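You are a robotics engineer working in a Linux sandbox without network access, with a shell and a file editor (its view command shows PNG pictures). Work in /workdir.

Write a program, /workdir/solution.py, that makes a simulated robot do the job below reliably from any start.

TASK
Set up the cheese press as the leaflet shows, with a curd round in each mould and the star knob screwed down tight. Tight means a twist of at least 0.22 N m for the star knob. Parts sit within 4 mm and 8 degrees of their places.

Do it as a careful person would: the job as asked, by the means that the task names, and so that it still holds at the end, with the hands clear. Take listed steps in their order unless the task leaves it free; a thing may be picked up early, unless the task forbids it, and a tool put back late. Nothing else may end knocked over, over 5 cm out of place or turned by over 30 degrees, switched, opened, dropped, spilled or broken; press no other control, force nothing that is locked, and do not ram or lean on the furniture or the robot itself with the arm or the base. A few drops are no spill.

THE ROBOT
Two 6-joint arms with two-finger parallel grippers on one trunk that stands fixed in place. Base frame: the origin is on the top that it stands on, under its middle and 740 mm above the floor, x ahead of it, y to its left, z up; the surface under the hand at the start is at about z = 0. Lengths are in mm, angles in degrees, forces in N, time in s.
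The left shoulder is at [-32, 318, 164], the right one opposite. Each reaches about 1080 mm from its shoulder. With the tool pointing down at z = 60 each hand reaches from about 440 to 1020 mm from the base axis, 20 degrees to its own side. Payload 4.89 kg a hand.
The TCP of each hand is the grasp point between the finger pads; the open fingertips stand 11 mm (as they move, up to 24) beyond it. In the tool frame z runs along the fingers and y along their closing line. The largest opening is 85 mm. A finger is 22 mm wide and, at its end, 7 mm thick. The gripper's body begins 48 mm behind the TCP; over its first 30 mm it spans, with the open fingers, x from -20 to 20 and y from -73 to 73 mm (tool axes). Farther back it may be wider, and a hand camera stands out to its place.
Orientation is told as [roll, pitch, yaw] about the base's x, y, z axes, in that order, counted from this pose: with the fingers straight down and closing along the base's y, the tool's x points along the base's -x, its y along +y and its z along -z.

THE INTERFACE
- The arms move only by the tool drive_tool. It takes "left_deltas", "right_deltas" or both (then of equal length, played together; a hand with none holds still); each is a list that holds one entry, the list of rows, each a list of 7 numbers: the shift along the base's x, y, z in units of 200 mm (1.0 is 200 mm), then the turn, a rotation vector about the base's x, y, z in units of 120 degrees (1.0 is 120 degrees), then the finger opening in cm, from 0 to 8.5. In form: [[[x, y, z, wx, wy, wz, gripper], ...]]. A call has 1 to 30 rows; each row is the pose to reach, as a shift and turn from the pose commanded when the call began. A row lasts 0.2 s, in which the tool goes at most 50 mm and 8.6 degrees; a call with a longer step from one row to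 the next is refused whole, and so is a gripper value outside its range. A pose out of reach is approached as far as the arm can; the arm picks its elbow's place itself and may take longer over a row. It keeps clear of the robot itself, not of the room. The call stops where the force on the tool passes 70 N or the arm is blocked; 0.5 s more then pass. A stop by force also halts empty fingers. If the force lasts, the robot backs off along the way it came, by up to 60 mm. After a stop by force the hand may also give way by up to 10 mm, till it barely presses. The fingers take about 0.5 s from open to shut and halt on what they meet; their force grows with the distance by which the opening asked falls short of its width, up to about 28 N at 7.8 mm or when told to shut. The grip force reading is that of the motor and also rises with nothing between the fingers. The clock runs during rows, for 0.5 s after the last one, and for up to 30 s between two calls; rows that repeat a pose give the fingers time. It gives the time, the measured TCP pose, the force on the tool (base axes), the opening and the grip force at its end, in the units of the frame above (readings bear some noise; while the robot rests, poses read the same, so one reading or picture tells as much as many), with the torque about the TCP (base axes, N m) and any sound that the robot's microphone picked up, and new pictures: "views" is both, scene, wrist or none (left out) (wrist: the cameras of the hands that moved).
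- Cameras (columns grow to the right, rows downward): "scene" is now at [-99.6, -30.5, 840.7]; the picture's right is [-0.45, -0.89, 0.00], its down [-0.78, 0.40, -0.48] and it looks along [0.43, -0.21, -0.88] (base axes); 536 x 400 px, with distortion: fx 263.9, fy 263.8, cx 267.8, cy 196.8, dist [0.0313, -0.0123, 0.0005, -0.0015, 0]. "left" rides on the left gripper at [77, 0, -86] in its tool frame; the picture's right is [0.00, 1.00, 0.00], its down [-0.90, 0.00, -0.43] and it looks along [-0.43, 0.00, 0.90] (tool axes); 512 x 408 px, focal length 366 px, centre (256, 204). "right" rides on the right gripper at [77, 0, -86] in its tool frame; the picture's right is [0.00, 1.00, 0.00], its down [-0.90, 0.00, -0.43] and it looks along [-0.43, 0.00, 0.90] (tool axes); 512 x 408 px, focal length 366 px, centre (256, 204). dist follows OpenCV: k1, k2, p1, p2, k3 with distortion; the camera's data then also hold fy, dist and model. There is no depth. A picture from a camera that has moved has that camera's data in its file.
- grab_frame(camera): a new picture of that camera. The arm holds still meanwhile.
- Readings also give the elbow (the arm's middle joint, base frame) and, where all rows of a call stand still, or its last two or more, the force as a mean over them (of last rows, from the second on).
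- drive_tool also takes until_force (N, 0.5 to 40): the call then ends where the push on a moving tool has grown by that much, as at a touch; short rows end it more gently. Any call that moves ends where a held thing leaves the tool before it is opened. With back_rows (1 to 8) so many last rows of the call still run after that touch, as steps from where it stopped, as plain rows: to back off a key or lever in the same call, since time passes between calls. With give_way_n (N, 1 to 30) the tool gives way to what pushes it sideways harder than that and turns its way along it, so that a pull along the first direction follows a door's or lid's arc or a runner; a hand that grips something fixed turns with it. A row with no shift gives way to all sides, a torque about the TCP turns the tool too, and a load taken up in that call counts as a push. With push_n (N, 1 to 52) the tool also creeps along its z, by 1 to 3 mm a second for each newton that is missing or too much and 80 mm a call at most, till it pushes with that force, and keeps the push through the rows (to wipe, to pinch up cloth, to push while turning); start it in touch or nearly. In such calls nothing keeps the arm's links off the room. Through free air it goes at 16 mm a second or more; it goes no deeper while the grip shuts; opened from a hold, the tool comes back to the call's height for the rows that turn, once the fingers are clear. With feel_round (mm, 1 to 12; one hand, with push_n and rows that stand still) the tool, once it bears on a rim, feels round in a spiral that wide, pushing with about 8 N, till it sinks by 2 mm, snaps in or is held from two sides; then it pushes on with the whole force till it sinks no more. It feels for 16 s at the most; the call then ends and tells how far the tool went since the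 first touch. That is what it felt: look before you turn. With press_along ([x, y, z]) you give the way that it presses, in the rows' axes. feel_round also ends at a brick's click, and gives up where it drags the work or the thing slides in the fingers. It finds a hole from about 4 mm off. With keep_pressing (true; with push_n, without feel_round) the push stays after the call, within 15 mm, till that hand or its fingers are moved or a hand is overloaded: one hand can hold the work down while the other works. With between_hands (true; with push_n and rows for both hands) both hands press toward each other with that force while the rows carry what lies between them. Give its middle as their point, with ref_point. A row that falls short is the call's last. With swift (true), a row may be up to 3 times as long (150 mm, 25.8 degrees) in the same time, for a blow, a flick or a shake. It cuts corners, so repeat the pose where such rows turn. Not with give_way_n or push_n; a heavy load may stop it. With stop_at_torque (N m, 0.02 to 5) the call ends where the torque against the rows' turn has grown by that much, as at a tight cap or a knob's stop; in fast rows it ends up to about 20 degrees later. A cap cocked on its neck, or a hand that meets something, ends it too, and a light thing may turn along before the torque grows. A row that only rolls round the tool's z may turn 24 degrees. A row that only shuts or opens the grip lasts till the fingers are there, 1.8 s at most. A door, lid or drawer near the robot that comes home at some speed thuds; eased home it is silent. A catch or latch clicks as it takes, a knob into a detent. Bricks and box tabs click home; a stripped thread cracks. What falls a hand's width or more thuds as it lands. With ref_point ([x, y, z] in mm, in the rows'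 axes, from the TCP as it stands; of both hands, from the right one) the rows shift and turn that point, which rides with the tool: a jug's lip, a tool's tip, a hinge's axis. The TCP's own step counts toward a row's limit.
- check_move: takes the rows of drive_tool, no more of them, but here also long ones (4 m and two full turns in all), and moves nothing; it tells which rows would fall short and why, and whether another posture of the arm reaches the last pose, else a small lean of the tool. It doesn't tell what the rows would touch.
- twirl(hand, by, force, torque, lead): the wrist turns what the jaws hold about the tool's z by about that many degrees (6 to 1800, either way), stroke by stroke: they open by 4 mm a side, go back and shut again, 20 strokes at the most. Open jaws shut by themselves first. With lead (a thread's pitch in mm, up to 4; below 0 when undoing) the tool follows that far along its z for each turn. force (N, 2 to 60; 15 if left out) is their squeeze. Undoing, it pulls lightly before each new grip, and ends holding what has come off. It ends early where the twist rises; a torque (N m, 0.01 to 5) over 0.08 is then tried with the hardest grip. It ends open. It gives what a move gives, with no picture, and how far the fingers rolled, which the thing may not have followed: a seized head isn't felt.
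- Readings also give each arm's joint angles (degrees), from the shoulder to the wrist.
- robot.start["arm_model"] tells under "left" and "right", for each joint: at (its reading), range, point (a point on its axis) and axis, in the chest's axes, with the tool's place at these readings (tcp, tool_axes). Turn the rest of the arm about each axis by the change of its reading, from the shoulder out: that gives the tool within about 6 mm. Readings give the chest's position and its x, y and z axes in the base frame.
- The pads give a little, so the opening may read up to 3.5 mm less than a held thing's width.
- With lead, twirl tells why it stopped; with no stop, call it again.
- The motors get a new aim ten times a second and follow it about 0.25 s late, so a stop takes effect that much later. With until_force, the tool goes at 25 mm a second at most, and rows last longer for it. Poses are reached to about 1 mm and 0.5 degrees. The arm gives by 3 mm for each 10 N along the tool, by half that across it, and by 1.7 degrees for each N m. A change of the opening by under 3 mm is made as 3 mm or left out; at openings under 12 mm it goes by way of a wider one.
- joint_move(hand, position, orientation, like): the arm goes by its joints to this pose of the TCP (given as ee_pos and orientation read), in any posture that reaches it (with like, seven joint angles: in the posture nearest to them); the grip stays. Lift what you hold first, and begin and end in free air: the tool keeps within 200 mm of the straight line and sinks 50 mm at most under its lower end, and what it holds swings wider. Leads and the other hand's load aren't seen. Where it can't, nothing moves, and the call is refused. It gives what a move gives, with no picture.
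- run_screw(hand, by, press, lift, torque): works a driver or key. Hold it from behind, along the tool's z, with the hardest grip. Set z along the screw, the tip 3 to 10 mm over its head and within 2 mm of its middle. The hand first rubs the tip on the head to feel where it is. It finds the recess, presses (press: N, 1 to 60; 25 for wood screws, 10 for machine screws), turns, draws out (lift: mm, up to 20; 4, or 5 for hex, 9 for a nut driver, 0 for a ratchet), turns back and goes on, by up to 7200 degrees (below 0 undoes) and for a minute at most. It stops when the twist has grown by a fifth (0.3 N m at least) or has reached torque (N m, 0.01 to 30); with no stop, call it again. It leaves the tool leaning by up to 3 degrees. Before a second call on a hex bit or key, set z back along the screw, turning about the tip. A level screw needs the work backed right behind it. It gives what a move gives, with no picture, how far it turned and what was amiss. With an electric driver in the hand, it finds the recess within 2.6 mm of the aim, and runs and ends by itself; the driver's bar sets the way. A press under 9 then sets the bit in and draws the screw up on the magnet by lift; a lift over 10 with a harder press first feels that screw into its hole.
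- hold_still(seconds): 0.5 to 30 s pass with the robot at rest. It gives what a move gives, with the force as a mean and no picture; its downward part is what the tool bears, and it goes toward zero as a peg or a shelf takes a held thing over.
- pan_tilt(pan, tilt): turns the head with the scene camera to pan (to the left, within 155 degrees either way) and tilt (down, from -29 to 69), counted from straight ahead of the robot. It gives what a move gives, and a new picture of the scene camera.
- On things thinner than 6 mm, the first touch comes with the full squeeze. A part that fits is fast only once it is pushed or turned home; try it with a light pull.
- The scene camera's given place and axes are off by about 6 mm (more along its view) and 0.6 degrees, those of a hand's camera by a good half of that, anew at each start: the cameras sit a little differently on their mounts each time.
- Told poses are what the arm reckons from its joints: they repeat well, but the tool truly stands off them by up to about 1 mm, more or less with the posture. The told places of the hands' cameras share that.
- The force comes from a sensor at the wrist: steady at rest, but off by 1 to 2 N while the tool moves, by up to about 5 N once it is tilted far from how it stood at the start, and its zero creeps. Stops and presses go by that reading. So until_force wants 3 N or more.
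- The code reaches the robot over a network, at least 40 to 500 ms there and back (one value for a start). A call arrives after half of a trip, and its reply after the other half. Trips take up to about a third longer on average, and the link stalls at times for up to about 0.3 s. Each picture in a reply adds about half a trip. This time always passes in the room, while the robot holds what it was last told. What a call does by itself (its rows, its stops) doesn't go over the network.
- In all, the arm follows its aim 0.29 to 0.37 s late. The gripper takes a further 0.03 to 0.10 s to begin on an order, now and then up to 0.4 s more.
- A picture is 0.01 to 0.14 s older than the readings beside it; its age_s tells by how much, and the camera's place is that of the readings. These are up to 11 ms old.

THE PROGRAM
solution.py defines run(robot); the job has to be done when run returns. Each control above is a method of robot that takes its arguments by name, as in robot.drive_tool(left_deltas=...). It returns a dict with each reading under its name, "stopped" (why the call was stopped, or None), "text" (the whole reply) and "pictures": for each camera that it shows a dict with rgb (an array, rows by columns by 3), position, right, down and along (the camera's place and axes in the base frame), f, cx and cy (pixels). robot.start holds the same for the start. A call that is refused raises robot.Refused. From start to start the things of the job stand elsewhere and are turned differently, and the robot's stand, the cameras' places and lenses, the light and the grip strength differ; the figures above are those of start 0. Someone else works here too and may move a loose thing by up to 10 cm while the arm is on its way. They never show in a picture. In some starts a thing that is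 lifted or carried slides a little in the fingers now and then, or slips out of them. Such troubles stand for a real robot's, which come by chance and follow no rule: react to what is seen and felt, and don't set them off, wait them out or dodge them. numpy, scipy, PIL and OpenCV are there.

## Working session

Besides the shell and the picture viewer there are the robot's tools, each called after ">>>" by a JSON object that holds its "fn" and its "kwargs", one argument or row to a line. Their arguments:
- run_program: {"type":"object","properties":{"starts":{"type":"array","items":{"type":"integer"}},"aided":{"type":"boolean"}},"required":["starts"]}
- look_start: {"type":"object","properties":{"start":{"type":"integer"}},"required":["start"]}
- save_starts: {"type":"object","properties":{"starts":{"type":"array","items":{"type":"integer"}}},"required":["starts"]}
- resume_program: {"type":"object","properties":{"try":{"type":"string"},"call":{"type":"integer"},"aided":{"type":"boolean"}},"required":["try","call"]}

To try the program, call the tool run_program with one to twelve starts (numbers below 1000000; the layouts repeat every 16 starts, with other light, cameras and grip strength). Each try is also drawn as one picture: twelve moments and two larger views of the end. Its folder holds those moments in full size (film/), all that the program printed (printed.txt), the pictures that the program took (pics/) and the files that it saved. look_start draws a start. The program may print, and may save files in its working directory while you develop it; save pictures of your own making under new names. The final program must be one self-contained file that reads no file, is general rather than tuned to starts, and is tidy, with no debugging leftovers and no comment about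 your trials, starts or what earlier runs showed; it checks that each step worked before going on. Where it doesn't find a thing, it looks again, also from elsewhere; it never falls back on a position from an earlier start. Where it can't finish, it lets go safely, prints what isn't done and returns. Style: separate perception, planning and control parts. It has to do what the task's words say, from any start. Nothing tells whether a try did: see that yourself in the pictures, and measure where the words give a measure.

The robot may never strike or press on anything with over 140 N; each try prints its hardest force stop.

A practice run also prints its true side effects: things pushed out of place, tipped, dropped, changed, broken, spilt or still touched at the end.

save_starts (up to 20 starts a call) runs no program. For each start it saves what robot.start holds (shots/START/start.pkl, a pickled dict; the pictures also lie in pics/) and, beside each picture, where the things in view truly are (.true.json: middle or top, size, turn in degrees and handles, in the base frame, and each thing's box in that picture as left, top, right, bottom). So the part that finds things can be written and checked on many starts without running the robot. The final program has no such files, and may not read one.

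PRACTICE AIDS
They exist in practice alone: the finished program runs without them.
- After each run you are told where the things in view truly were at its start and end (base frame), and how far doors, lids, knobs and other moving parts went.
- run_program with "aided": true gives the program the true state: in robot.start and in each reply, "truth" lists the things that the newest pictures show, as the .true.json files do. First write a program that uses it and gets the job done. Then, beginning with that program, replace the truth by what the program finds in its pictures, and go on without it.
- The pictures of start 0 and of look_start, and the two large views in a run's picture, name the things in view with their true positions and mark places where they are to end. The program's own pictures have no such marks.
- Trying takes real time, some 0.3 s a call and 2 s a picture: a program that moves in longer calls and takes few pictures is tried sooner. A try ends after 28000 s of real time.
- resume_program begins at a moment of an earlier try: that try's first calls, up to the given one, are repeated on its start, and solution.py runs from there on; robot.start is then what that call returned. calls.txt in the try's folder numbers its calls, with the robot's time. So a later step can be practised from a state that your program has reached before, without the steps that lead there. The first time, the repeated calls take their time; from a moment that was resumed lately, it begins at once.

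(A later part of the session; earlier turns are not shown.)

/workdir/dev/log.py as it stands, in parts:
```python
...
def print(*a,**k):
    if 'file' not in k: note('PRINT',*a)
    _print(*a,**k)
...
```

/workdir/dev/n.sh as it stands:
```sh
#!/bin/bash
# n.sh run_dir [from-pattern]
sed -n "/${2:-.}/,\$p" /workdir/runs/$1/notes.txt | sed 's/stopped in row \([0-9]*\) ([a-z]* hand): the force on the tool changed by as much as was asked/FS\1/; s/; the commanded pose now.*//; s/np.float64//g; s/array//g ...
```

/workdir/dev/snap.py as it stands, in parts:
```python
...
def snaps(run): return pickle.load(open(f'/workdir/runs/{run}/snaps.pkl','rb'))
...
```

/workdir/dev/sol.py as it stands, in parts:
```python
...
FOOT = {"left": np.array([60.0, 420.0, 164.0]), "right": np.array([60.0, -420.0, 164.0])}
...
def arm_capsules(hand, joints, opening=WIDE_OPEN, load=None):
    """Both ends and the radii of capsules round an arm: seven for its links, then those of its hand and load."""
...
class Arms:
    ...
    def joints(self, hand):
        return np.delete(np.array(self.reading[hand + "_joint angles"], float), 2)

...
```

View /workdir/view/a.png

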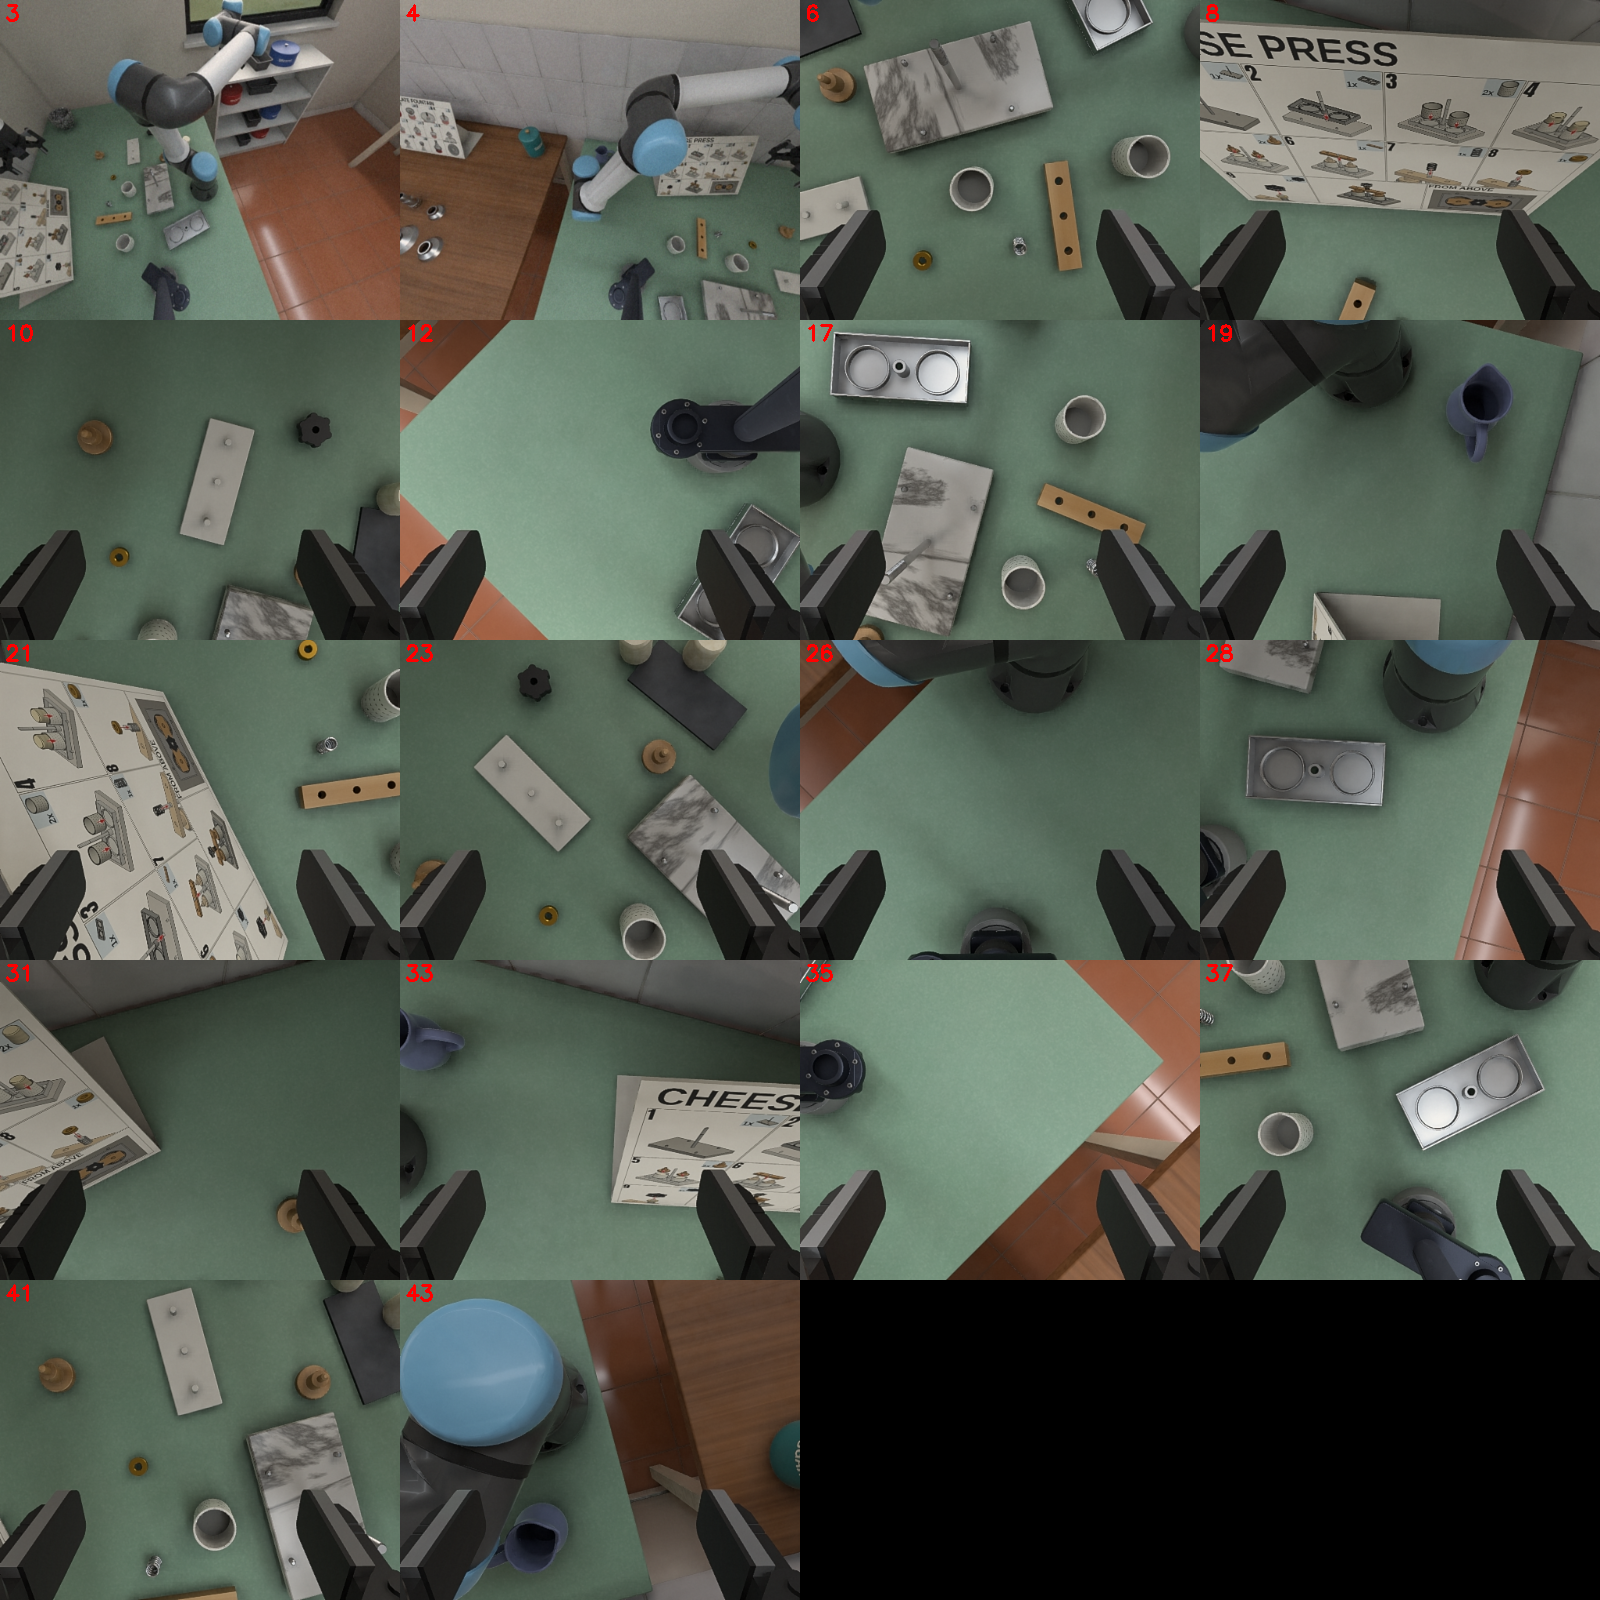

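```bash
cd /workdir/dev; export OMP_NUM_THREADS=1 OPENBLAS_NUM_THREADS=1; cat > tmp.py <<'E'
import sol as S, numpy as np, snap, cv2
np.set_printoptions(precision=1,suppress=True,linewidth=200)
L={l['n']:l for l in snap.log('019_start1')}
def ray(n,u,v):
    p=L[n]['picture']['left'];u*=512/400;v*=408/320
    d=np.array(p['along'])+np.array(p['right'])*(u-p['cx'])/p['f']+np.array(p['down'])*(v-p['cy'])/p['f']
    return np.array(p['position']),d/np.linalg.norm(d)
def tri(rs):
    A=sum(np.eye(3)-np.outer(d,d) for o,d in rs);b=sum((np.eye(3)-np.outer(d,d))@o for o,d in rs)
    x=np.linalg.solve(A,b);return x,[np.linalg.norm(np.cross(x-o,d)) for o,d in rs]
print(tri([ray(19,284,80),ray(43,131,268)]))
print(tri([ray(19,292,46),ray(43,158,256)]))
sn=snap.snaps('019_start1');d=sn[min(sn)];c=d['clutter']
from scipy.cluster.hierarchy import fclusterdata
lab=fclusterdata(c[:,:2],25,'distance')
for k in set(lab): print(c[lab==k].min(0),c[lab==k].max(0))
j=snap.joints(L[43],'left');a=S.arm_capsules('left',j);print(a[0][0,:3],a[1][0,:3])
E
python3 tmp.py; cat t9.py; cat ../runs/019_start1/film.png | wc -c; cat src/10_view.py
```

```text
(array([216.9, 514.1,  99.5]), [np.float64(5.212882559720914), np.float64(5.212882559720793)])
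(array([186.6, 536.7, 107.3]), [np.float64(2.6906429547185438), np.float64(2.6906429547185033)])
[190. 490.   7.] [260. 560.  70.]
[[ 60.  420.   24. ]
 [ 97.8 423.6 164. ]
 [197.4 433.  164. ]] [[ 60.  420.  184. ]
 [217.3 434.9 164. ]
 [226.7 123.  453.3]]
import sol as S,numpy as np,sys,time
for k in dir(S): globals()[k]=getattr(S,k)
exec(open('aid_truth.py').read());exec(open('aid.py').read())
def bare(room):
    st=np.arange(-1290.,1291,30);c=S.lattice(st,st);c=c[room.within_edges(c).min(1)>20]
    return c[np.min([np.linalg.norm(c-FOOT[h][:2],axis=1) for h in HANDS],0)>130]
def desc(p): return f"{p.hand[0].upper()}{p.grasp.tilt or ''}"+(f"c{p.grasp.cost:.0f}" if p.thing.kind in('pan','bar') else '')+f"[{p.pick.gap:.0f}{'s' if p.pick.opening!=GRIPS[p.thing.kind].approaches[0] else ''};{p.place.gap:.0f};{p.merit:.0f}]"
def sim(room):
    room.bare_cells=bare(room);press=Press();press.base=room.all('base')[0];pl=Planner(room);out=[]
    post={h:folded([40 if h=='left' else 0],[0])[0] for h in HANDS}
    for kind in STEPS:
        loose=[t for t in room.all(kind) if t not in press.parts.values()];d=kind[:3]+':'
        if not loose: out.append(d+'absent');press.parts[kind,press.sides(kind)[0]]=Thing(kind,press.seat(kind,press.sides(kind)[0]));continue
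        for _ in range(3):
            P=[p for t in loose for side in press.sides(kind) for p in [pl.direct(t,press.goal(kind,side),post)] if p]
            if P:
                p=max(P,key=lambda p:p.merit);d+=desc(p);t,side=p.thing,p.goal.side;break
            side=press.sides(kind)[0];t=loose[0]
            p=pl.staged(t,press.goal(kind,side),post)
            if not p: d+='FAIL';break
            d+=desc(p)+'>';t.pose=p.place.end@inverse(p.grasp.pose)
        t.pose=press.seat(kind,side);press.parts[kind,side]=t;out.append(d)
    return out
if __name__=='__main__' or True:
  for s in map(int,sys.argv[1:]):
    t0=time.time();out=sim(layout_room(s));print(s,f'{time.time()-t0:.0f}s',' '.join(out),flush=True)
1342989
# =============================================================================
# PERCEPTION: pictures
# =============================================================================

def span(origin, ray, low, high):
    """The stretch of a ray, as shares of its length, that lies between two bounds."""
    ray = np.where(np.abs(ray) < 1e-9, 1e-9, ray)
    one, other = (low - origin) / ray, (high - origin) / ray
    return np.minimum(one, other), np.maximum(one, other)


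def round_span(x, y, along_x, along_y, radius):
    """The stretch of a ray that lies within a circle; it is empty where the ray misses it."""
    square = along_x ** 2 + along_y ** 2 + 1e-9
    middle = -(x * along_x + y * along_y) / square
    half = middle ** 2 - (x ** 2 + y ** 2 - radius ** 2) / square
    half = np.sign(half) * np.sqrt(np.abs(half))
    return middle - half, middle + half


def hidden(eye, points, pose, slabs, grown=0.0):
    """Which points the slabs at a pose hide from an eye."""
    eye, points = moved(inverse(pose), eye), moved(inverse(pose), points)
    ray_x, ray_y, ray_z = np.moveaxis(points - eye, -1, 0)[..., None]
    x, y, half_x, half_y, radius, bottom, top, bore = slabs.T
    x, y = eye[0] - x, eye[1] - y
    flat = span(x, ray_x, -half_x - grown, half_x + grown), span(y, ray_y, -half_y - grown, half_y + grown)
    circle, upright = round_span(x, y, ray_x, ray_y, radius + grown), span(eye[2], ray_z, bottom - grown, top + grown)
    enter = np.maximum(np.where(radius > 0, circle[0], np.maximum(flat[0][0], flat[1][0])), upright[0]).clip(0)
    leave = np.minimum(np.where(radius > 0, circle[1], np.minimum(flat[0][1], flat[1][1])), upright[1]).clip(None, 1)
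    hollow = round_span(x, y, ray_x, ray_y, np.maximum(bore - grown, 0))
    return ((enter < leave) & ~((bore > 0) & (hollow[0] < enter) & (leave < hollow[1]))).any(axis=-1)


def behind_capsules(eye, points, capsules):
    ones, others, radii = capsules
    return (segment_gaps(eye, points[..., None, :], ones, others) < radii + 8).any(axis=-1)


def log_colour(rgb):
    """Two hue coordinates and the brightness, all as logarithms, so that light and colour cast only shift them."""
    red, green, blue = np.moveaxis(np.log(rgb + 6.0), -1, 0)
    return np.stack([red - green, blue - green, green], axis=-1).astype(np.float32)


def table_colour(colours):
    """The commonest green among log colours."""
    red, blue, brightness = np.moveaxis(colours, -1, 0)
    colours = colours[(red + blue < -0.22) & (np.abs(red - blue) < 0.45) & (brightness > 3.4)]
    if len(colours) < 500:
        return None
    usual = np.median(colours, axis=0)
    for _ in range(3):
        usual = np.median(colours[np.linalg.norm(colours[:, :2] - usual[:2], axis=1) < 0.1], axis=0)
    return usual


class Camera:
    """A camera at one place, with what of the robot stands in its view."""

    def __init__(self, pose, lens, tool=None, opening=WIDE_OPEN, capsules=()):
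        self.told, self.lens, self.tool, self.opening = pose, lens, tool, opening
        self.capsules = [MAST_CAPSULES[0][:1], MAST_CAPSULES[1][:1], MAST_CAPSULES[2][:1]]
        for more in capsules:
            self.capsules = [np.concatenate(pair) for pair in zip(self.capsules, more)]
        self.mount = np.eye(4)

    @property
    def pose(self):
        return self.told @ self.mount

    def pixels(self, points):
        """Where points fall in the picture, as column and row."""
        to_camera = inverse(self.pose)
        local = to_camera[:3, :3] @ points.reshape(-1, 3).T + to_camera[:3, 3:]
        flat = local[:2] / np.maximum(local[2], 1e-3)
        if self.lens.bulge[0]:
            square = np.minimum(flat[0] ** 2 + flat[1] ** 2, 2.5)
            flat *= 1 + self.lens.bulge[0] * square + self.lens.bulge[1] * square ** 2
        return (self.lens.focal * flat + self.lens.centre[:, None] - 0.5).T.reshape(*points.shape[:-1], 2)

    def shows(self, points, border=6):
        """Which points are within the picture and not behind the robot."""
        pixels = self.pixels(points)
        seen = ((pixels > border) & (pixels < self.lens.size - 1 - border)).all(axis=-1)
        eye, points = self.pose[:3, 3], points[seen]
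        covered = behind_capsules(eye, points, self.capsules) | hidden(eye, points, np.eye(4), MAST_FOOT, 2.0)
        if self.tool is not None:
            covered |= hidden(eye, points, self.tool, hand_slabs(self.opening)[FINGER_SLABS], 1.5)
        seen[seen] = ~covered
        return seen


def camera_of(picture):
    """The told pose and the lens of the camera that took a picture."""
    pose = shift(*picture["position"])
    pose[:3, :3] = Rotation.from_matrix(np.transpose([picture[axis] for axis in ("right", "down", "along")])).as_matrix()
    lens = SimpleNamespace(focal=picture["f"], centre=np.array([picture["cx"], picture["cy"]]),
                           bulge=picture.get("dist", (0.0, 0.0)), size=np.array(picture["rgb"].shape[1::-1]))
    return pose, lens


def sample(image, pixels):
    """An image's values at pixel places of any shape."""
    count = pixels.size // 2
    rows = np.zeros((count // 1024 + 1, 1024, 2), np.float32)
    rows.reshape(-1, 2)[:count] = pixels.reshape(-1, 2).clip(-2, 4000)
    values = cv2.remap(image, rows, None, cv2.INTER_LINEAR, borderMode=cv2.BORDER_REPLICATE)
    return values.reshape(-1, *image.shape[2:])[:count].reshape(pixels.shape[:-1] + image.shape[2:])


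class View(Camera):
    """A picture, also as log colours counted from the table's, with its camera."""

    def __init__(self, rgb, colours, pose, lens, **surroundings):
        super().__init__(pose, lens, **surroundings)
        self.rgb, self.colours = rgb, colours

    @cached_property
    def ground(self):
        """A coarse grid over the picture, cast onto the table, and where the robot leaves it in sight."""
        columns, rows = (np.arange(2.0, size, 4) for size in self.lens.size)
        flat = (np.dstack(np.meshgrid(columns, rows)) - self.lens.centre) / self.lens.focal
        eye, rays = self.pose[:3, 3], at_height(flat, 1.0) @ self.pose[:3, :3].T
        points = eye - rays * eye[2] / np.minimum(rays[..., 2:], -0.1)
        return points, self.shows(points, 3)

    def bare(self, points):
        """Which points have the table's colour."""
        colours = sample(self.colours, self.pixels(points))
        return (np.linalg.norm(colours[..., :2], axis=-1) < 0.13) & (np.abs(colours[..., 2]) < 0.9)


class Optics:
    """What is known of one camera: its lens, its place on the hand and how the table looks to it."""

    def __init__(self, picture, tool):
        pose, self.lens = camera_of(picture)
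        self.camera_in_tool, self.mount, self.tables = inverse(tool) @ pose, np.eye(4), []

    def view(self, picture, **surroundings):
        rgb = cv2.GaussianBlur(picture["rgb"].astype(np.float32), (0, 0), 0.7)
        colours = log_colour(rgb)
        self.tables += [table for table in [table_colour(colours[::3, ::3])] if table is not None]
        view = View(rgb, colours - np.median(self.tables or [np.float32(0)], axis=0), *camera_of(picture), **surroundings)
        view.mount = self.mount
        return view


def find_table(views):
    """The table's edges as rows (outward x, outward y, distance from the origin)."""
    steps = np.arange(-1500.0, 1501.0, 10.0)
    cells = lattice(steps, steps)
    shown = [view.shows(at_height(cells, 0.0), 2) for view in views]
    bare = np.any([seen & view.bare(at_height(cells, 0.0)) for view, seen in zip(views, shown)], axis=0)
    foreign = cells[np.any(shown, axis=0) & ~bare]
    bare = ndimage.binary_opening(bare.reshape(len(steps), -1), np.ones((4, 4)))
    labels, _ = ndimage.label(ndimage.binary_dilation(bare, iterations=6))
    sizes = np.bincount(labels[bare], minlength=1)
    table = cells[(bare & (sizes[labels] > 0.15 * sizes.max())).ravel()]
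    if len(table) < 2000:
        raise Trouble("the table was not found")

    def edges_at(degrees):
        angles = np.radians(degrees + 90.0 * np.arange(4))
        outward = np.stack([np.cos(angles), np.sin(angles)], axis=1)
        return np.column_stack([outward, (table @ outward.T).max(axis=0)])

    return min(map(edges_at, range(90)), key=lambda edges: (foreign @ edges[:, :2].T < edges[:, 2]).all(axis=1).sum())
```

```bash
cd /workdir/dev; export OMP_NUM_THREADS=1 OPENBLAS_NUM_THREADS=1; ls ../runs/*/snaps.pkl; cat > tmp.py <<'E'
import sol as S, numpy as np, snap, glob
np.set_printoptions(precision=1,suppress=True,linewidth=200)
from scipy.cluster.hierarchy import fclusterdata
for f in sorted(glob.glob('../runs/*/snaps.pkl')):
    r=f.split('/')[2];sn=snap.snaps(r)
    if not sn: continue
    d=sn[min(sn)];c=d['clutter'];print(r,d['edges'].round(1).tolist())
    if len(c):
        lab=fclusterdata(c[:,:2],25,'distance')
        for k in set(lab):
            p=c[lab==k];print('    ',p.min(0)[:2],p.max(0),'feet',[round(np.linalg.norm((p-S.FOOT[h])[:,:2],axis=1).min()) for h in S.HANDS],'edges',(d['edges'][:,2]-p[:,:2]@d['edges'][:,:2].T).max(0))
E
python3 tmp.py; cat aid_truth.py | head -30; cat t10.py
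```

```text
../runs/013_start11/snaps.pkl
../runs/013_start13/snaps.pkl
../runs/013_start2/snaps.pkl
../runs/013_start4/snaps.pkl
../runs/013_start5/snaps.pkl
../runs/013_start8/snaps.pkl
../runs/019_start0/snaps.pkl
../runs/019_start1/snaps.pkl
../runs/019_start10/snaps.pkl
../runs/019_start14/snaps.pkl
../runs/019_start3/snaps.pkl
../runs/019_start4/snaps.pkl
013_start11 [[1.0, 0.0, 880.0], [0.0, 1.0, 760.0], [-1.0, 0.0, 190.0], [-0.0, -1.0, 750.0]]
     [ 660. -690.] [ 800. -540.  150.] feet [1154, 628] edges [ 220. 1450.  990.  210.]
     [670. 540.] [760. 670. 130.] feet [636, 1165] edges [ 210.  220.  950. 1420.]
013_start13 [[0.7, 0.7, 671.8], [-0.7, 0.7, 346.5], [-0.7, -0.7, 396.0], [0.7, -0.7, 1159.7]]
     [160. 480.] [280. 590.  85.] feet [130, 908] edges [ 205.1  205.1  968.7 1463.7]
013_start2 [[0.7, 0.7, 693.0], [-0.7, 0.7, 360.6], [-0.7, -0.7, 381.8], [0.7, -0.7, 1152.6]]
     [710. 110.] [820. 220. 110.] feet [680, 878] edges [  70.7  862.7 1060.7  806.1]
     [160. 480.] [260. 570.  85.] feet [128, 908] edges [ 226.3  205.1  947.5 1435.4]
013_start4 [[0.7, 0.7, 678.8], [-0.7, 0.7, 339.4], [-0.7, -0.7, 403.1], [0.7, -0.7, 1166.7]]
     [160. 480.] [280. 580.  85.] feet [130, 908] edges [ 212.1  198.   975.8 1456.6]
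013_start5 [[0.7, 0.7, 715.5], [-0.7, 0.7, 505.8], [-0.7, -0.7, 347.3], [0.7, -0.7, 1017.3]]
     [ 950. -260.] [1080. -140.  130.] feet [1071, 914] edges [ 198.6 1414.7 1012.5  235.6]
     [110. 630.] [190. 700.  80.] feet [218, 1052] edges [ 191.8  177.6  956.3 1437.5]
013_start8 [[1.0, 0.0, 900.0], [0.0, 1.0, 790.0], [-1.0, 0.0, 150.0], [-0.0, -1.0, 690.0]]
     [ 720. -630.] [ 860. -490.  140.] feet [1152, 675] edges [ 180. 1420. 1010.  200.]
     [730. 600.] [820. 750. 150.] feet [708, 1243] edges [ 170.  190.  970. 1440.]
019_start0 [[0.7, 0.7, 664.7], [-0.7, 0.7, 346.5], [-0.7, -0.7, 388.9], [0.7, -0.7, 1131.4]]
     [160. 480.] [250. 570.  85.] feet [136, 909] edges [ 190.9  176.8  954.6 1414.2]
019_start1 [[0.7, 0.7, 653.2], [-0.7, 0.7, 348.8], [-0.7, -0.7, 394.9], [0.7, -0.7, 1167.1]]
     [190. 490.] [260. 560.  70.] feet [148, 919] edges [ 168.8  188.5  964.4 1412.5]
019_start10 [[1.0, 0.0, 900.0], [0.0, 1.0, 690.0], [-1.0, 0.0, 150.0], [-0.0, -1.0, 780.0]]
     [ 710. -730.] [ 860. -580.  150.] feet [1212, 677] edges [ 190. 1420. 1010.  200.]
     [720. 510.] [810. 650. 140.] feet [675, 1164] edges [ 180.  180.  960. 1430.]
019_start14 [[1.0, 0.0, 920.0], [0.0, 1.0, 710.0], [-1.0, 0.0, 150.0], [-0.0, -1.0, 790.0]]
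     [ 710. -720.] [ 860. -580.  150.] feet [1204, 677] edges [ 210. 1430. 1010.  210.]
     [730. 480.] [830. 600. 120.] feet [681, 1153] edges [ 190.  230.  980. 1390.]
019_start3 [[0.7, 0.7, 715.0], [-0.7, 0.7, 384.2], [-0.7, -0.7, 377.0], [0.7, -0.7, 1100.4]]
     [160. 550.] [260.  640.   99.3] feet [184, 979] edges [ 187.4  182.3 1004.1 1423. ]
019_start4 [[0.7, 0.7, 678.8], [-0.7, 0.7, 339.4], [-0.7, -0.7, 396.0], [0.7, -0.7, 1166.7]]
     [160. 480.] [260. 570.  85.] feet [128, 908] edges [ 212.1  183.8  954.6 1449.6]
LAYOUTS={0: {'edges': [[0.707, 0.707, 664.68], [-0.707, 0.707, 346.482], [-0.707, -0.707, 388.909], [0.707, -0.707, 1131.371]], 'things': [['pan', 60.0, -118.0, 12.0, 53.0, 0, 0.0], ['mould', 268.0, -57.0, 28.0, -157.0, 0, 0.0], ['curd', 384.0, -526.0, 29.0, -169.0, 0, 6.0], ['follower', 420.0, -155.0, 26.0, 22.0, 0, 0.0], ['mould', 303.0, 35.0, 28.0, 138.0, 0, 0.0], ['curd', 690.0, -471.0, 23.0, 179.0, 0, 0.0], ['follower', 597.0, -561.0, 26.0, 71.0, 0, 0.0], ['bar', 358.0, -102.0, 8.0, 38.0, 0, 0.0], ['spring', 362.0, -217.0, 15.0, -99.0, 0, 0.0], ['washer', 436.0, -573.0, 11.0, -108.0, 0, 6.0], ['knob', 465.0, -336.0, 11.0, -60.0, 0, 0.0], ['slate', 399.0, -516.0, 3.0, -40.0, 0, 0.0], ['leaflet', 705.0, -54.0, 133.0, -45.0, 0, 0.0], ['board', 561.0, -376.0, 14.0, -35.0, 0, 0.0], ['base', 271.0, -294.0, 91.0, -45.0, 0, 0.0], ['milk jug', 229.0, 505.0, 50.0, -33.0, 0, 0.0], ['mortar', 1070.0, -337.0, 45.0, 25.0, 0, 0.0]]}, 1: {'edges': [[0.695, 0.719, 653.226], [-0.719, 0.695, 348.774], [-0.695, -0.719, 394.896], [0.719, -0.695, 1165.402]], 'things': [['pan', 32.0, -204.0, 12.0, -123.0, 0, 0.0], ['mould', 386.0, -204.0, 28.0, 121.0, 0, 0.0], ['follower', 357.0, -455.0, 26.0, -46.0, 0, 0.0], ['mould', 230.0, -20.0, 28.0, 175.0, 0, 0.0], ['curd', 296.0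, -609.0, 26.0, -36.0, 10, -1.0], ['follower', 695.0, -275.0, 26.0, 32.0, 0, 0.0], ['bar', 358.0, -68.0, 8.0, -142.0, 0, 0.0], ['spring', 429.0, -102.0, 15.0, -50.0, 0, 0.0], ['washer', 522.0, -216.0, 5.0, 44.0, 0, 0.0], ['knob', 541.0, -562.0, 11.0, -142.0, 0, 0.0], ['leaflet', 558.0, 143.0, 133.0, -33.0, 0, 0.0], ['slate', 313.0, -550.0, 3.0, -39.0, 0, 0.0], ['curd', 394, -618, 26, 140, 10, 0], ['base', 271, -294, 91, -45, 0, 0], ['board', 547, -400, 14, -45, 0, 0]]}, 2: {'edges': [[0.707, 0.707, 692.965], [-0.707, 0.707, 360.624], [-0.707, -0.707, 381.838], [0.707, -0.707, 1152.584]], 'things': [['pan', -3.0, -179.0, 12.0, 52.0, 0, 0.0], ['mould', 348.0, -186.0, 28.0, 25.0, 0, 0.0], ['curd', 558.0, -535.0, 23.0, 84.0, 0, 0.0], ['follower', 478.0, -243.0, 26.0, -68.0, 0, 0.0], ['mould', 384.0, -47.0, 28.0, 151.0, 0, 0.0], ['curd', 222.0, -542.0, 23.0, 122.0, 0, 0.0], ['follower', 658.0, -325.0, 26.0, -148.0, 0, 0.0], ['bar', 178.0, -69.0, 8.0, -167.0, 0, 0.0], ['spring', 432.0, -396.0, 15.0, -169.0, 0, 0.0], ['washer', 440.0, -540.0, 11.0, -142.0, 0, 6.0], ['knob', 381.0, -449.0, 17.0, 2.0, 0, 6.0], ['leaflet', 592.0, 103.0, 133.0, -32.0, 0, 0.0], ['slate', 411.0, -490.0, 3.0, -45.0, 0, 0.0], ['base', 271.0, -294.0, 91.0, -45.0, 0, 0.0], ['board', 547.0, -400.0, 14.0, -45.0, 0, 0.0], ['milk jug', 229.0, 505.0, 50.0, -33.0, 0, 0.0], ['mortar', 1070.0, -337.0, 45.0, 25.0, 0, 0.0]]}, 3: {'edges': [[0.695, 0.719, 715.004], [-0.719, 0.695, 384.248], [-0.695, -0.719, 376.983], [0.719, -0.695, 1100.415]], 'things': [['pan', 71.0, -96.0, 12.0, 53.0, 0, 0.0], ['mould', 347.0, -108.0, 28.0, -162.0, 0, 0.0], ['curd', 316.0, -572.0, 23.0, -156.0, 0, 0.0], ['follower', 534.0, -185.0, 26.0, -33.0, 0, 0.0], ['mould', 251.0, -17.0, 28.0, 33.0, 0, 0.0], ['curd', 604.0, -240.0, 23.0, 176.0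, 0, 0.0], ['follower', 392.0, -523.0, 26.0, 79.0, 0, 0.0], ['spring', 400.0, -428.0, 9.0, 137.0, 90, -4.0], ['washer', 518.0, -328.0, 13.0, -144.0, 0, 8.0], ['knob', 644.0, -449.0, 11.0, 92.0, 0, 0.0], ['leaflet', 567.0, 105.0, 133.0, -27.0, 0, 0.0], ['slate', 444.0, -392.0, 3.0, -42.0, 0, 0.0], ['board', 510.0, -289.0, 14.0, -48.0, 0, 0.0], ['base', 272.0, -223.0, 91.0, -45.0, 0, 0.0], ['bar', 170.0, -342.0, 8.0, -58.0, 0, 0.0]]}, 4: {'edges': [[0.707, 0.707, 678.823], [-0.707, 0.707, 339.411], [-0.707, -0.707, 395.98], [0.707, -0.707, 1166.726]], 'things': [['pan', 2.0, -222.0, 12.0, -95.0, 0, 0.0], ['mould', 197.0, -98.0, 28.0, -13.0, 0, 0.0], ['curd', 415.0, -482.0, 23.0, 100.0, 0, 0.0], ['mould', 225.0, 15.0, 28.0, 166.0, 0, 0.0], ['curd', 273.0, -589.0, 29.0, 14.0, 0, 6.0], ['follower', 606.0, -307.0, 26.0, 175.0, 0, 0.0], ['bar', 378.0, -244.0, 8.0, -39.0, 0, 0.0], ['spring', 424.0, -160.0, 15.0, -94.0, 0, 0.0], ['washer', 458.0, -399.0, 5.0, 71.0, 0, 0.0], ['knob', 513.0, -333.0, 19.0, 140.0, 0, 8.0], ['leaflet', 609.0, 33.0, 133.0, -60.0, 0, 0.0], ['slate', 277.0, -535.0, 3.0, -54.0, 0, 0.0], ['base', 272.0, -294.0, 91.0, -45.0, 0, 0.0], ['board', 568.0, -399.0, 14.0, -45.0, 0, 0.0], ['follower', 510.0, -588.0, 26.0, 52.0, 0, 0.0], ['milk jug', 229.0, 505.0, 50.0, -33.0, 0, 0.0], ['mortar', 1071.0, -337.0, 45.0, 25.0, 0, 0.0]]}, 5: {'edges': [[0.719, 0.695, 715.462], [-0.695, 0.719, 505.759], [-0.719, -0.695, 346.8], [0.695, -0.719, 1017.338]], 'things': [['pan', 115.0, 160.0, 12.0, -124.0, 0, 0.0], ['mould', -94.0, -59.0, 28.0, 120.0, 0, 0.0], ['curd', 441.0, -474.0, 23.0, 105.0, 0, 0.0], ['follower', 610.0, -339.0, 26.0, -63.0, 0, 0.0], ['mould', 286.0, 9.0, 28.0, 53.0, 0, 0.0], ['follower', 594.0, -190.0, 26.0, 176.0, 0, 0.0], ['bar', 38.0, -184.0, 8.0, -47.0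, 0, 0.0], ['spring', 316.0, -94.0, 15.0, 80.0, 0, 0.0], ['washer', 407.0, -132.0, 13.0, 156.0, 0, 8.0], ['knob', 383.0, -284.0, 11.0, -162.0, 0, 0.0], ['board', 449.0, -207.0, 14.0, -42.0, 0, 0.0], ['leaflet', 567.0, 206.0, 133.0, -56.0, 0, 0.0], ['slate', 340.0, -349.0, 3.0, -45.0, 0, 0.0], ['base', 201.0, -153.0, 91.0, -45.0, 0, 0.0], ['curd', 226.0, -344.0, 23.0, -48.0, 0, 0.0], ['mortar', 1000.0, -195.0, 45.0, 25.0, 0, 0.0], ['milk jug', 158.0, 646.0, 50.0, -33.0, 0, 0.0]]}, 6: {'edges': [[0.719, 0.695, 675.722], [-0.695, 0.719, 355.968], [-0.719, -0.695, 391.23], [0.695, -0.719, 1181.341]], 'things': [['pan', 13.0, -299.0, 12.0, 38.0, 0, 0.0], ['mould', 322.0, -46.0, 28.0, -60.0, 0, 0.0], ['curd', 440.0, -448.0, 26.0, 11.0, 10, -2.0], ['mould', 85.0, -79.0, 28.0, 178.0, 0, 0.0], ['curd', 451.0, -642.0, 23.0, 105.0, 0, 0.0], ['follower', 603.0, -582.0, 26.0, -12.0, 0, 0.0], ['bar', 378.0, -166.0, 8.0, -179.0, 0, 0.0], ['spring', 682.0, -437.0, 15.0, 81.0, 0, 0.0], ['washer', 576.0, -320.0, 5.0, -162.0, 0, 0.0], ['knob', 436.0, -291.0, 11.0, 27.0, 0, 0.0], ['leaflet', 643.0, -59.0, 133.0, -59.0, 0, 0.0], ['base', 272.0, -294.0, 91.0, -45.0, 0, 0.0], ['follower', 224.0, -447.0, 26.0, 145.0, 0, 0.0], ['slate', 442.0, -511.0, 3.0, -20.0, 0, 0.0], ['board', 547.0, -400.0, 14.0, -45.0, 0, 0.0], ['milk jug', 229.0, 505.0, 50.0, -33.0, 0, 0.0], ['mortar', 1071.0, -337.0, 45.0, 25.0, 0, 0.0]]}, 7: {'edges': [[0.707, 0.707, 721.249], [-0.707, 0.707, 395.98], [-0.707, -0.707, 360.624], [0.707, -0.707, 1117.229]], 'things': [['pan', 0.0, -229.0, 12.0, -89.0, 0, 0.0], ['mould', 228.0, 116.0, 28.0, -71.0, 0, 0.0], ['follower', 480.0, -168.0, 26.0, 90.0, 0, 0.0], ['mould', 180.0, -7.0, 28.0, -169.0, 0, 0.0], ['curd', 603.0, -480.0, 23.0, 175.0, 0, 0.0], ['follower', 493.0, -384.0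, 26.0, -46.0, 0, 0.0], ['bar', 317.0, -124.0, 8.0, -45.0, 0, 0.0], ['spring', 667.0, -261.0, 15.0, -22.0, 0, 0.0], ['washer', 415.0, -94.0, 5.0, -81.0, 0, 0.0], ['knob', 340.0, -594.0, 11.0, 49.0, 0, 0.0], ['leaflet', 614.0, 39.0, 133.0, -47.0, 0, 0.0], ['slate', 411.0, -420.0, 3.0, -45.0, 0, 0.0], ['base', 271.0, -224.0, 91.0, -45.0, 0, 0.0], ['board', 547.0, -330.0, 14.0, -45.0, 0, 0.0], ['milk jug', 229.0, 576.0, 50.0, -33.0, 0, 0.0], ['curd', 195.0, -338.0, 23.0, -39.0, 0, 0.0]]}, 8: {'edges': [[1.0, 0.0, 900.0], [0.0, 1.0, 790.0], [-1.0, 0.0, 150.0], [-0.0, -1.0, 690.0]], 'things': [['pan', 248.0, 253.0, 12.0, 4.0, 0, 0.0], ['mould', 238.0, 366.0, 28.0, 82.0, 0, 0.0], ['curd', 125.0, -177.0, 29.0, -91.0, 0, 6.0], ['follower', 102.0, 14.0, 26.0, -83.0, 0, 0.0], ['mould', 467.0, 245.0, 28.0, -91.0, 0, 0.0], ['curd', 105.0, 95.0, 23.0, 159.0, 0, 0.0], ['follower', 260.0, -179.0, 26.0, -89.0, 0, 0.0], ['bar', 436.0, 36.0, 8.0, -145.0, 0, 0.0], ['spring', 357.0, -85.0, 15.0, 29.0, 0, 0.0], ['washer', 525.0, -255.0, 5.0, 8.0, 0, 0.0], ['knob', 268.0, -306.0, 11.0, -139.0, 0, 0.0], ['leaflet', 672.0, 103.0, 133.0, -78.0, 0, 0.0], ['mortar', 769.0, -545.0, 45.0, -20.0, 0, 0.0], ['board', 354.0, -220.0, 14.0, -90.0, 0, 0.0], ['milk jug', 769.0, 645.0, 50.0, -78.0, 0, 0.0], ['slate', 147.0, -193.0, 3.0, -100.0, 0, 0.0], ['base', 234.0, 50.0, 91.0, -90.0, 0, 0.0]]}, 9: {'edges': [[0.707, 0.707, 721.249], [-0.707, 0.707, 388.909], [-0.707, -0.707, 346.482], [0.707, -0.707, 1103.087]], 'things': [['pan', 50.0, -157.0, 12.0, 49.0, 0, 0.0], ['mould', 213.0, -22.0, 28.0, 42.0, 0, 0.0], ['curd', 453.0, -460.0, 23.0, -140.0, 0, 0.0], ['follower', 461.0, -217.0, 26.0, -70.0, 0, 0.0], ['mould', 238.0, 131.0, 28.0, -41.0, 0, 0.0], ['follower', 422.0, -111.0, 26.0, 70.0, 0, 0.0], ['bar',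 352.0, 54.0, 8.0, 62.0, 0, 0.0], ['spring', 379.0, -550.0, 15.0, -110.0, 0, 0.0], ['washer', 389.0, -53.0, 5.0, 56.0, 0, 0.0], ['knob', 571.0, -326.0, 19.0, 9.0, 0, 8.0], ['leaflet', 637.0, 80.0, 133.0, -45.0, 0, 0.0], ['base', 271.0, -224.0, 91.0, -45.0, 0, 0.0], ['milk jug', 229.0, 576.0, 50.0, -33.0, 0, 0.0], ['board', 596.0, -305.0, 14.0, -37.0, 0, 0.0], ['curd', 201.0, -434.0, 27.0, 143.0, 12, -3.0], ['slate', 257.0, -442.0, 3.0, -75.0, 0, 0.0]]}, 10: {'edges': [[1.0, 0.0, 900.0], [0.0, 1.0, 690.0], [-1.0, 0.0, 150.0], [-0.0, -1.0, 780.0]], 'things': [['pan', 25.0, 169.0, 12.0, -179.0, 0, 0.0], ['mould', 451.0, -135.0, 28.0, -152.0, 0, 0.0], ['follower', 279.0, -220.0, 26.0, -90.0, 0, 0.0], ['mould', 327.0, 200.0, 28.0, -83.0, 0, 0.0], ['curd', 547.0, -311.0, 23.0, -106.0, 0, 0.0], ['follower', -4.0, -181.0, 26.0, 55.0, 0, 0.0], ['bar', 355.0, -44.0, 8.0, -91.0, 0, 0.0], ['washer', 426.0, -337.0, 5.0, 5.0, 0, 0.0], ['leaflet', 754.0, -12.0, 133.0, -85.0, 0, 0.0], ['board', 354.0, -320.0, 14.0, -90.0, 0, 0.0], ['base', 234.0, -50.0, 91.0, -90.0, 0, 0.0], ['slate', 194.0, -288.0, 3.0, -90.0, 0, 0.0], ['spring', 75.0, -23.0, 15.0, 119.0, 0, 0.0], ['milk jug', 769.0, 545.0, 50.0, -78.0, 0, 0.0], ['curd', 246.0, -332.0, 27.0, 0.0, 12, -1.0], ['knob', 251.0, -420.0, 11.0, -83.0, 0, 0.0], ['mortar', 769.0, -645.0, 45.0, -20.0, 0, 0.0]]}, 11: {'edges': [[1.0, 0.0, 880.0], [0.0, 1.0, 760.0], [-1.0, 0.0, 190.0], [-0.0, -1.0, 750.0]], 'things': [['pan', 60.0, 251.0, 12.0, 169.0, 0, 0.0], ['mould', 276.0, 191.0, 28.0, -52.0, 0, 0.0], ['follower', 292.0, -432.0, 26.0, 59.0, 0, 0.0], ['mould', 422.0, 233.0, 28.0, 58.0, 0, 0.0], ['curd', -31.0, -301.0, 23.0, -179.0, 0, 0.0], ['follower', 229.0, -255.0, 26.0, -90.0, 0, 0.0], ['bar', 372.0, -62.0, 8.0, 68.0, 0, 0.0], ['spring', 284.0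, -97.0, 15.0, 84.0, 0, 0.0], ['washer', 221.0, -167.0, 5.0, 95.0, 0, 0.0], ['knob', 7.0, -105.0, 11.0, 59.0, 0, 0.0], ['leaflet', 680.0, -50.0, 133.0, -73.0, 0, 0.0], ['mortar', 719.0, -595.0, 45.0, -20.0, 0, 0.0], ['board', 304.0, -270.0, 14.0, -90.0, 0, 0.0], ['base', 184.0, 0.0, 91.0, -90.0, 0, 0.0], ['milk jug', 719.0, 595.0, 50.0, -78.0, 0, 0.0], ['curd', 206.0, -397.0, 23.0, -171.0, 0, 0.0], ['slate', 144.0, -237.0, 3.0, -90.0, 0, 0.0]]}, 12: {'edges': [[0.707, 0.707, 714.178], [-0.707, 0.707, 381.838], [-0.707, -0.707, 353.553], [0.707, -0.707, 1103.087]], 'things': [['pan', 16.0, -240.0, 12.0, 128.0, 0, 0.0], ['mould', 88.0, 149.0, 28.0, -132.0, 0, 0.0], ['curd', 368.0, -372.0, 29.0, -48.0, 0, 6.0], ['follower', 423.0, -312.0, 26.0, -45.0, 0, 0.0], ['mould', 198.0, -9.0, 28.0, -93.0, 0, 0.0], ['curd', 481.0, -445.0, 29.0, 91.0, 0, 6.0], ['follower', 573.0, -121.0, 26.0, 172.0, 0, 0.0], ['bar', 438.0, -124.0, 8.0, -67.0, 0, 0.0], ['spring', 372.0, -161.0, 15.0, 59.0, 0, 0.0], ['knob', 538.0, -545.0, 11.0, 74.0, 0, 0.0], ['leaflet', 682.0, 102.0, 133.0, -45.0, 0, 0.0], ['base', 271.0, -224.0, 91.0, -45.0, 0, 0.0], ['board', 547.0, -330.0, 14.0, -45.0, 0, 0.0], ['milk jug', 229.0, 576.0, 50.0, -33.0, 0, 0.0], ['washer', 245.0, -455.0, 5.0, -107.0, 0, 0.0], ['slate', 411.0, -420.0, 3.0, -45.0, 0, 0.0]]}, 13: {'edges': [[0.707, 0.707, 664.68], [-0.707, 0.707, 346.482], [-0.707, -0.707, 395.98], [0.707, -0.707, 1159.655]], 'things': [['pan', 5.0, -223.0, 12.0, 60.0, 0, 0.0], ['mould', 322.0, -92.0, 28.0, 39.0, 0, 0.0], ['curd', 382.0, -501.0, 29.0, -137.0, 0, 6.0], ['follower', 452.0, -227.0, 26.0, -55.0, 0, 0.0], ['mould', 165.0, -21.0, 28.0, -100.0, 0, 0.0], ['curd', 417.0, -565.0, 27.0, -10.0, 13, -3.0], ['follower', 597.0, -266.0, 26.0, 31.0, 0, 0.0], ['bar', 415.0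, -133.0, 8.0, -114.0, 0, 0.0], ['spring', 535.0, -548.0, 15.0, -156.0, 0, 0.0], ['knob', 460.0, -346.0, 19.0, 63.0, 0, 8.0], ['leaflet', 666.0, -4.0, 133.0, -58.0, 0, 0.0], ['slate', 413.0, -488.0, 3.0, -46.0, 0, 0.0], ['board', 540.0, -385.0, 14.0, -38.0, 0, 0.0], ['base', 271.0, -294.0, 91.0, -45.0, 0, 0.0], ['washer', 195.0, -455.0, 5.0, 157.0, 0, 0.0], ['milk jug', 229.0, 505.0, 50.0, -33.0, 0, 0.0], ['mortar', 1070.0, -337.0, 45.0, 25.0, 0, 0.0]]}, 14: {'edges': [[1.0, 0.0, 920.0], [0.0, 1.0, 710.0], [-1.0, 0.0, 150.0], [-0.0, -1.0, 790.0]], 'things': [['pan', 206.0, 220.0, 12.0, -88.0, 0, 0.0], ['mould', 437.0, 268.0, 28.0, 53.0, 0, 0.0], ['follower', 449.0, -284.0, 26.0, -44.0, 0, 0.0], ['mould', 49.0, 187.0, 28.0, -79.0, 0, 0.0], ['follower', 422.0, -190.0, 26.0, 86.0, 0, 0.0], ['bar', 417.0, 26.0, 8.0, 34.0, 0, 0.0], ['spring', 276.0, -362.0, 9.0, 91.0, 90, -4.0], ['washer', 199.0, -315.0, 11.0, 29.0, 0, 6.0], ['knob', 28.0, -148.0, 11.0, -158.0, 0, 0.0], ['leaflet', 723.0, -71.0, 133.0, -70.0, 0, 0.0], ['base', 234.0, -50.0, 91.0, -90.0, 0, 0.0], ['board', 333.0, -311.0, 14.0, -90.0, 0, 0.0], ['curd', 286.0, -501.0, 23.0, -150.0, 0, 0.0], ['curd', 202.0, -437.0, 26.0, 34.0, 10, -2.0], ['slate', 212.0, -336.0, 3.0, -96.0, 0, 0.0], ['milk jug', 769.0, 545.0, 50.0, -78.0, 0, 0.0], ['mortar', 769.0, -645.0, 45.0, -20.0, 0, 0.0]]}, 15: {'edges': [[0.707, 0.707, 735.391], [-0.707, 0.707, 410.122], [-0.707, -0.707, 339.411], [0.707, -0.707, 1110.158]], 'things': [['pan', -4.0, -222.0, 12.0, -119.0, 0, 0.0], ['mould', 329.0, 3.0, 28.0, -68.0, 0, 0.0], ['curd', 517.0, -164.0, 23.0, 54.0, 0, 0.0], ['follower', 458.0, -118.0, 26.0, 44.0, 0, 0.0], ['mould', 223.0, 59.0, 28.0, -157.0, 0, 0.0], ['curd', 553.0, -495.0, 23.0, 119.0, 0, 0.0], ['follower', 665.0, -182.0, 26.0,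 145.0, 0, 0.0], ['bar', 333.0, -121.0, 8.0, 128.0, 0, 0.0], ['spring', 436.0, -246.0, 15.0, -178.0, 0, 0.0], ['knob', 662.0, -438.0, 11.0, -176.0, 0, 0.0], ['leaflet', 520.0, 146.0, 133.0, -64.0, 0, 0.0], ['base', 271.0, -224.0, 91.0, -45.0, 0, 0.0], ['slate', 411.0, -420.0, 3.0, -45.0, 0, 0.0], ['board', 547.0, -330.0, 14.0, -45.0, 0, 0.0], ['washer', 259.0, -480.0, 5.0, 52.0, 0, 0.0], ['milk jug', 229.0, 576.0, 50.0, -33.0, 0, 0.0], ['mortar', 1071.0, -266.0, 45.0, 25.0, 0, 0.0]]}}
import sol as S,numpy as np,sys,time
from fake import Fake
np.set_printoptions(precision=0,suppress=True,linewidth=200)
S.note=lambda *a:print('   ',*a)
for k in dir(S): globals()[k]=getattr(S,k)
exec(open('aid_truth.py').read());exec(open('aid.py').read())
note=S.note
for s in map(int,sys.argv[1:]):
    r=Fake(S,s);arms=Arms(r);room=layout_room(s);m=Mover(arms,room);t0=time.time()
    for h in HANDS:
        p=arms.pose(h);p[2,3]=max(p[2,3],340);arms.line(h,p)
    press=Press();press.base=room.all('base')[0];pl=Planner(room);print('layout',s)
    for kind in STEPS:
        loose=[t for t in room.all(kind) if t not in press.parts.values()];post={h:arms.joints(h) for h in HANDS}
        P=[p for t in loose for side in press.sides(kind) for p in [pl.direct(t,press.goal(kind,side),post)] if p]
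        if not P: print('  skip',kind);break
        p=max(P,key=lambda p:p.merit);h=p.hand
        try:
            m.make_room(h,np.vstack([p.pick.joints,p.place.joints]));arms.opening[h]=p.pick.opening;m.travel(h,p.pick.joints[-1])
            room.things.remove(p.thing);m.load[h]=Thing(kind,inverse(p.grasp.pose));arms.opening[h]=GRIPS[kind].hold
            m.travel(h,p.place.joints[-1]);m.load[h]=None
        except Trouble as e: print('  TROUBLE',kind,e);m.load[h]=None
        p.thing.pose=press.seat(kind,p.goal.side);press.parts[kind,p.goal.side]=p.thing;room.things.append(p.thing)
    print('  robot time',round(r.t),'cpu',round(time.time()-t0))
```

```bash
cd /workdir/dev; ./n.sh 019_start4 "STEP knob" 300 | grep -v "hardest press" | head -30; echo; ./n.sh 019_start14 "STEP spring" 300 | grep -v "hardest press" | head -30
```

```text
318@630 STEP knob
318@630 plan knob right 0 0 3 50
320@634 locate knob [(0.86)]
320@634 hover knob 5.7 [512.8 -333.4 8.5] 0.4
320@634 plan knob right 0 0 5 57
322@638 locate knob [(0.87)]
322@638 hover knob 0.8 [512.7 -333.6 8.8] 0.6
325@644 down 0.8 [0.4 0.1 0.3]
326@646 grip {} z 35.2 F [0.2, 0.3, 0.7] T [-0.06, 0.04, 0.04] w 45.3 18.7 
328@647 held [0.67, 0.73] 2 0.73 [-0.3 0.5 0.7] [-1. 2.1 -0.1] 45.3
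330@651 held [0.83, 0.73] 2 0.83 [0.2 0. -0. ] [0. -0. 0.] 45.3
330@651 guides [0.8] [([0.1, 0.2, 0.1])]
333@654 held [0.84, 0.74] 2 0.84 [-0.2 0.1 -0. ] [-0. -0. -0.1] 45.3
335@658 lowered 8.0 1.1
336@659 lowered 8.0 1.1
337@680 twirl {'hand': 'right', 'by': 360, 'force': 25, 'torque': 0.35, 'lead': 1.5} [271.6, -294.9, 201.0] [1.3, 2.3, -15.2] ['fingers rolled: 360.0', 'strokes: 3']
339@749 twirl {'hand': 'right', 'by': 1800, 'force': 25, 'torque': 0.35, 'lead': 1.5} [271.9, -294.1, 198.0] [-0.3, -0.2, -154.9] ['fingers rolled: 1040.0', 'strokes: 7']
341@822 twirl {'hand': 'right', 'by': 1800, 'force': 25, 'torque': 0.35, 'lead': 1.5} [271.7, -294.4, 194.8] [0.1, 0.9, -24.3] ['fingers rolled: 795.0', 'strokes: 7', 'stopped: the twist at the wrist rose to the torque asked for']
343@836 twirl {'hand': 'right', 'by': 1800, 'force': 25, 'torque': 0.35, 'lead': 1.5} [271.6, -294.4, 194.9] [0.0, -0.1, -28.1] ['fingers rolled: 0.0', 'strokes: 2', 'stopped: the twist at the wrist rose to the torque asked for']
344@837 grip {} z 194.9 F [0.3, -0.3, -0.9] T [0.01, 0.02, 0.03] w 67.2 0.1 
345@842 text: ['right hand out of reach, approached as far as the arm can: row 20 (row 20: joint 6 at its end (1 is at the shoulder); short by 2.0 mm and 8.0 degrees)']
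345@842 PRINT Trying again: the right arm fell short.
346@843 text: ['right hand out of reach, approached as far as the arm can: row 1 (row 1: joint 6 at its end (1 is at the shoulder); short by 2.0 mm and 7.0 degrees)']
346@843 PRINT Trying again: the right arm fell short.
347@844 text: ['right hand out of reach, approached as far as the arm can: row 1 (row 1: joint 6 at its end (1 is at the shoulder); short by 2.0 mm and 7.0 degrees)']
347@844 PRINT Trying again: the right arm fell short.
348@845 text: ['right hand out of reach, approached as far as the arm can: row 1 (row 1: joint 6 at its end (1 is at the shoulder); short by 3.0 mm and 7.0 degrees)']
348@845 PRINT Trying again: the right arm fell short.
349@846 text: ['right hand out of reach, approached as far as the arm can: row 1 (row 1: joint 6 at its end (1 is at the shoulder); short by 3.0 mm and 7.0 degrees)']
349@846 PRINT Trying again: the right arm fell short.

258@521 STEP spring
258@521 PRINT Trying again: no hand can take the spring.
258@521 PRINT Trying again: no hand can take the spring.
258@521 PRINT Trying again: no hand can take the spring.
258@521 PRINT Trying again: no hand can take the spring.
258@521 PRINT Trying again: no hand can take the spring.
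258@521 PRINT Trying again: no hand can take the spring.
258@521 PRINT Trying again: no hand can take the spring.
258@521 PRINT Trying again: no hand can take the spring.
258@521 PRINT Trying again: no hand can take the spring.
258@521 PRINT Trying again: no hand can take the spring.
258@521 PRINT Not done: the spring could not be fitted.
```

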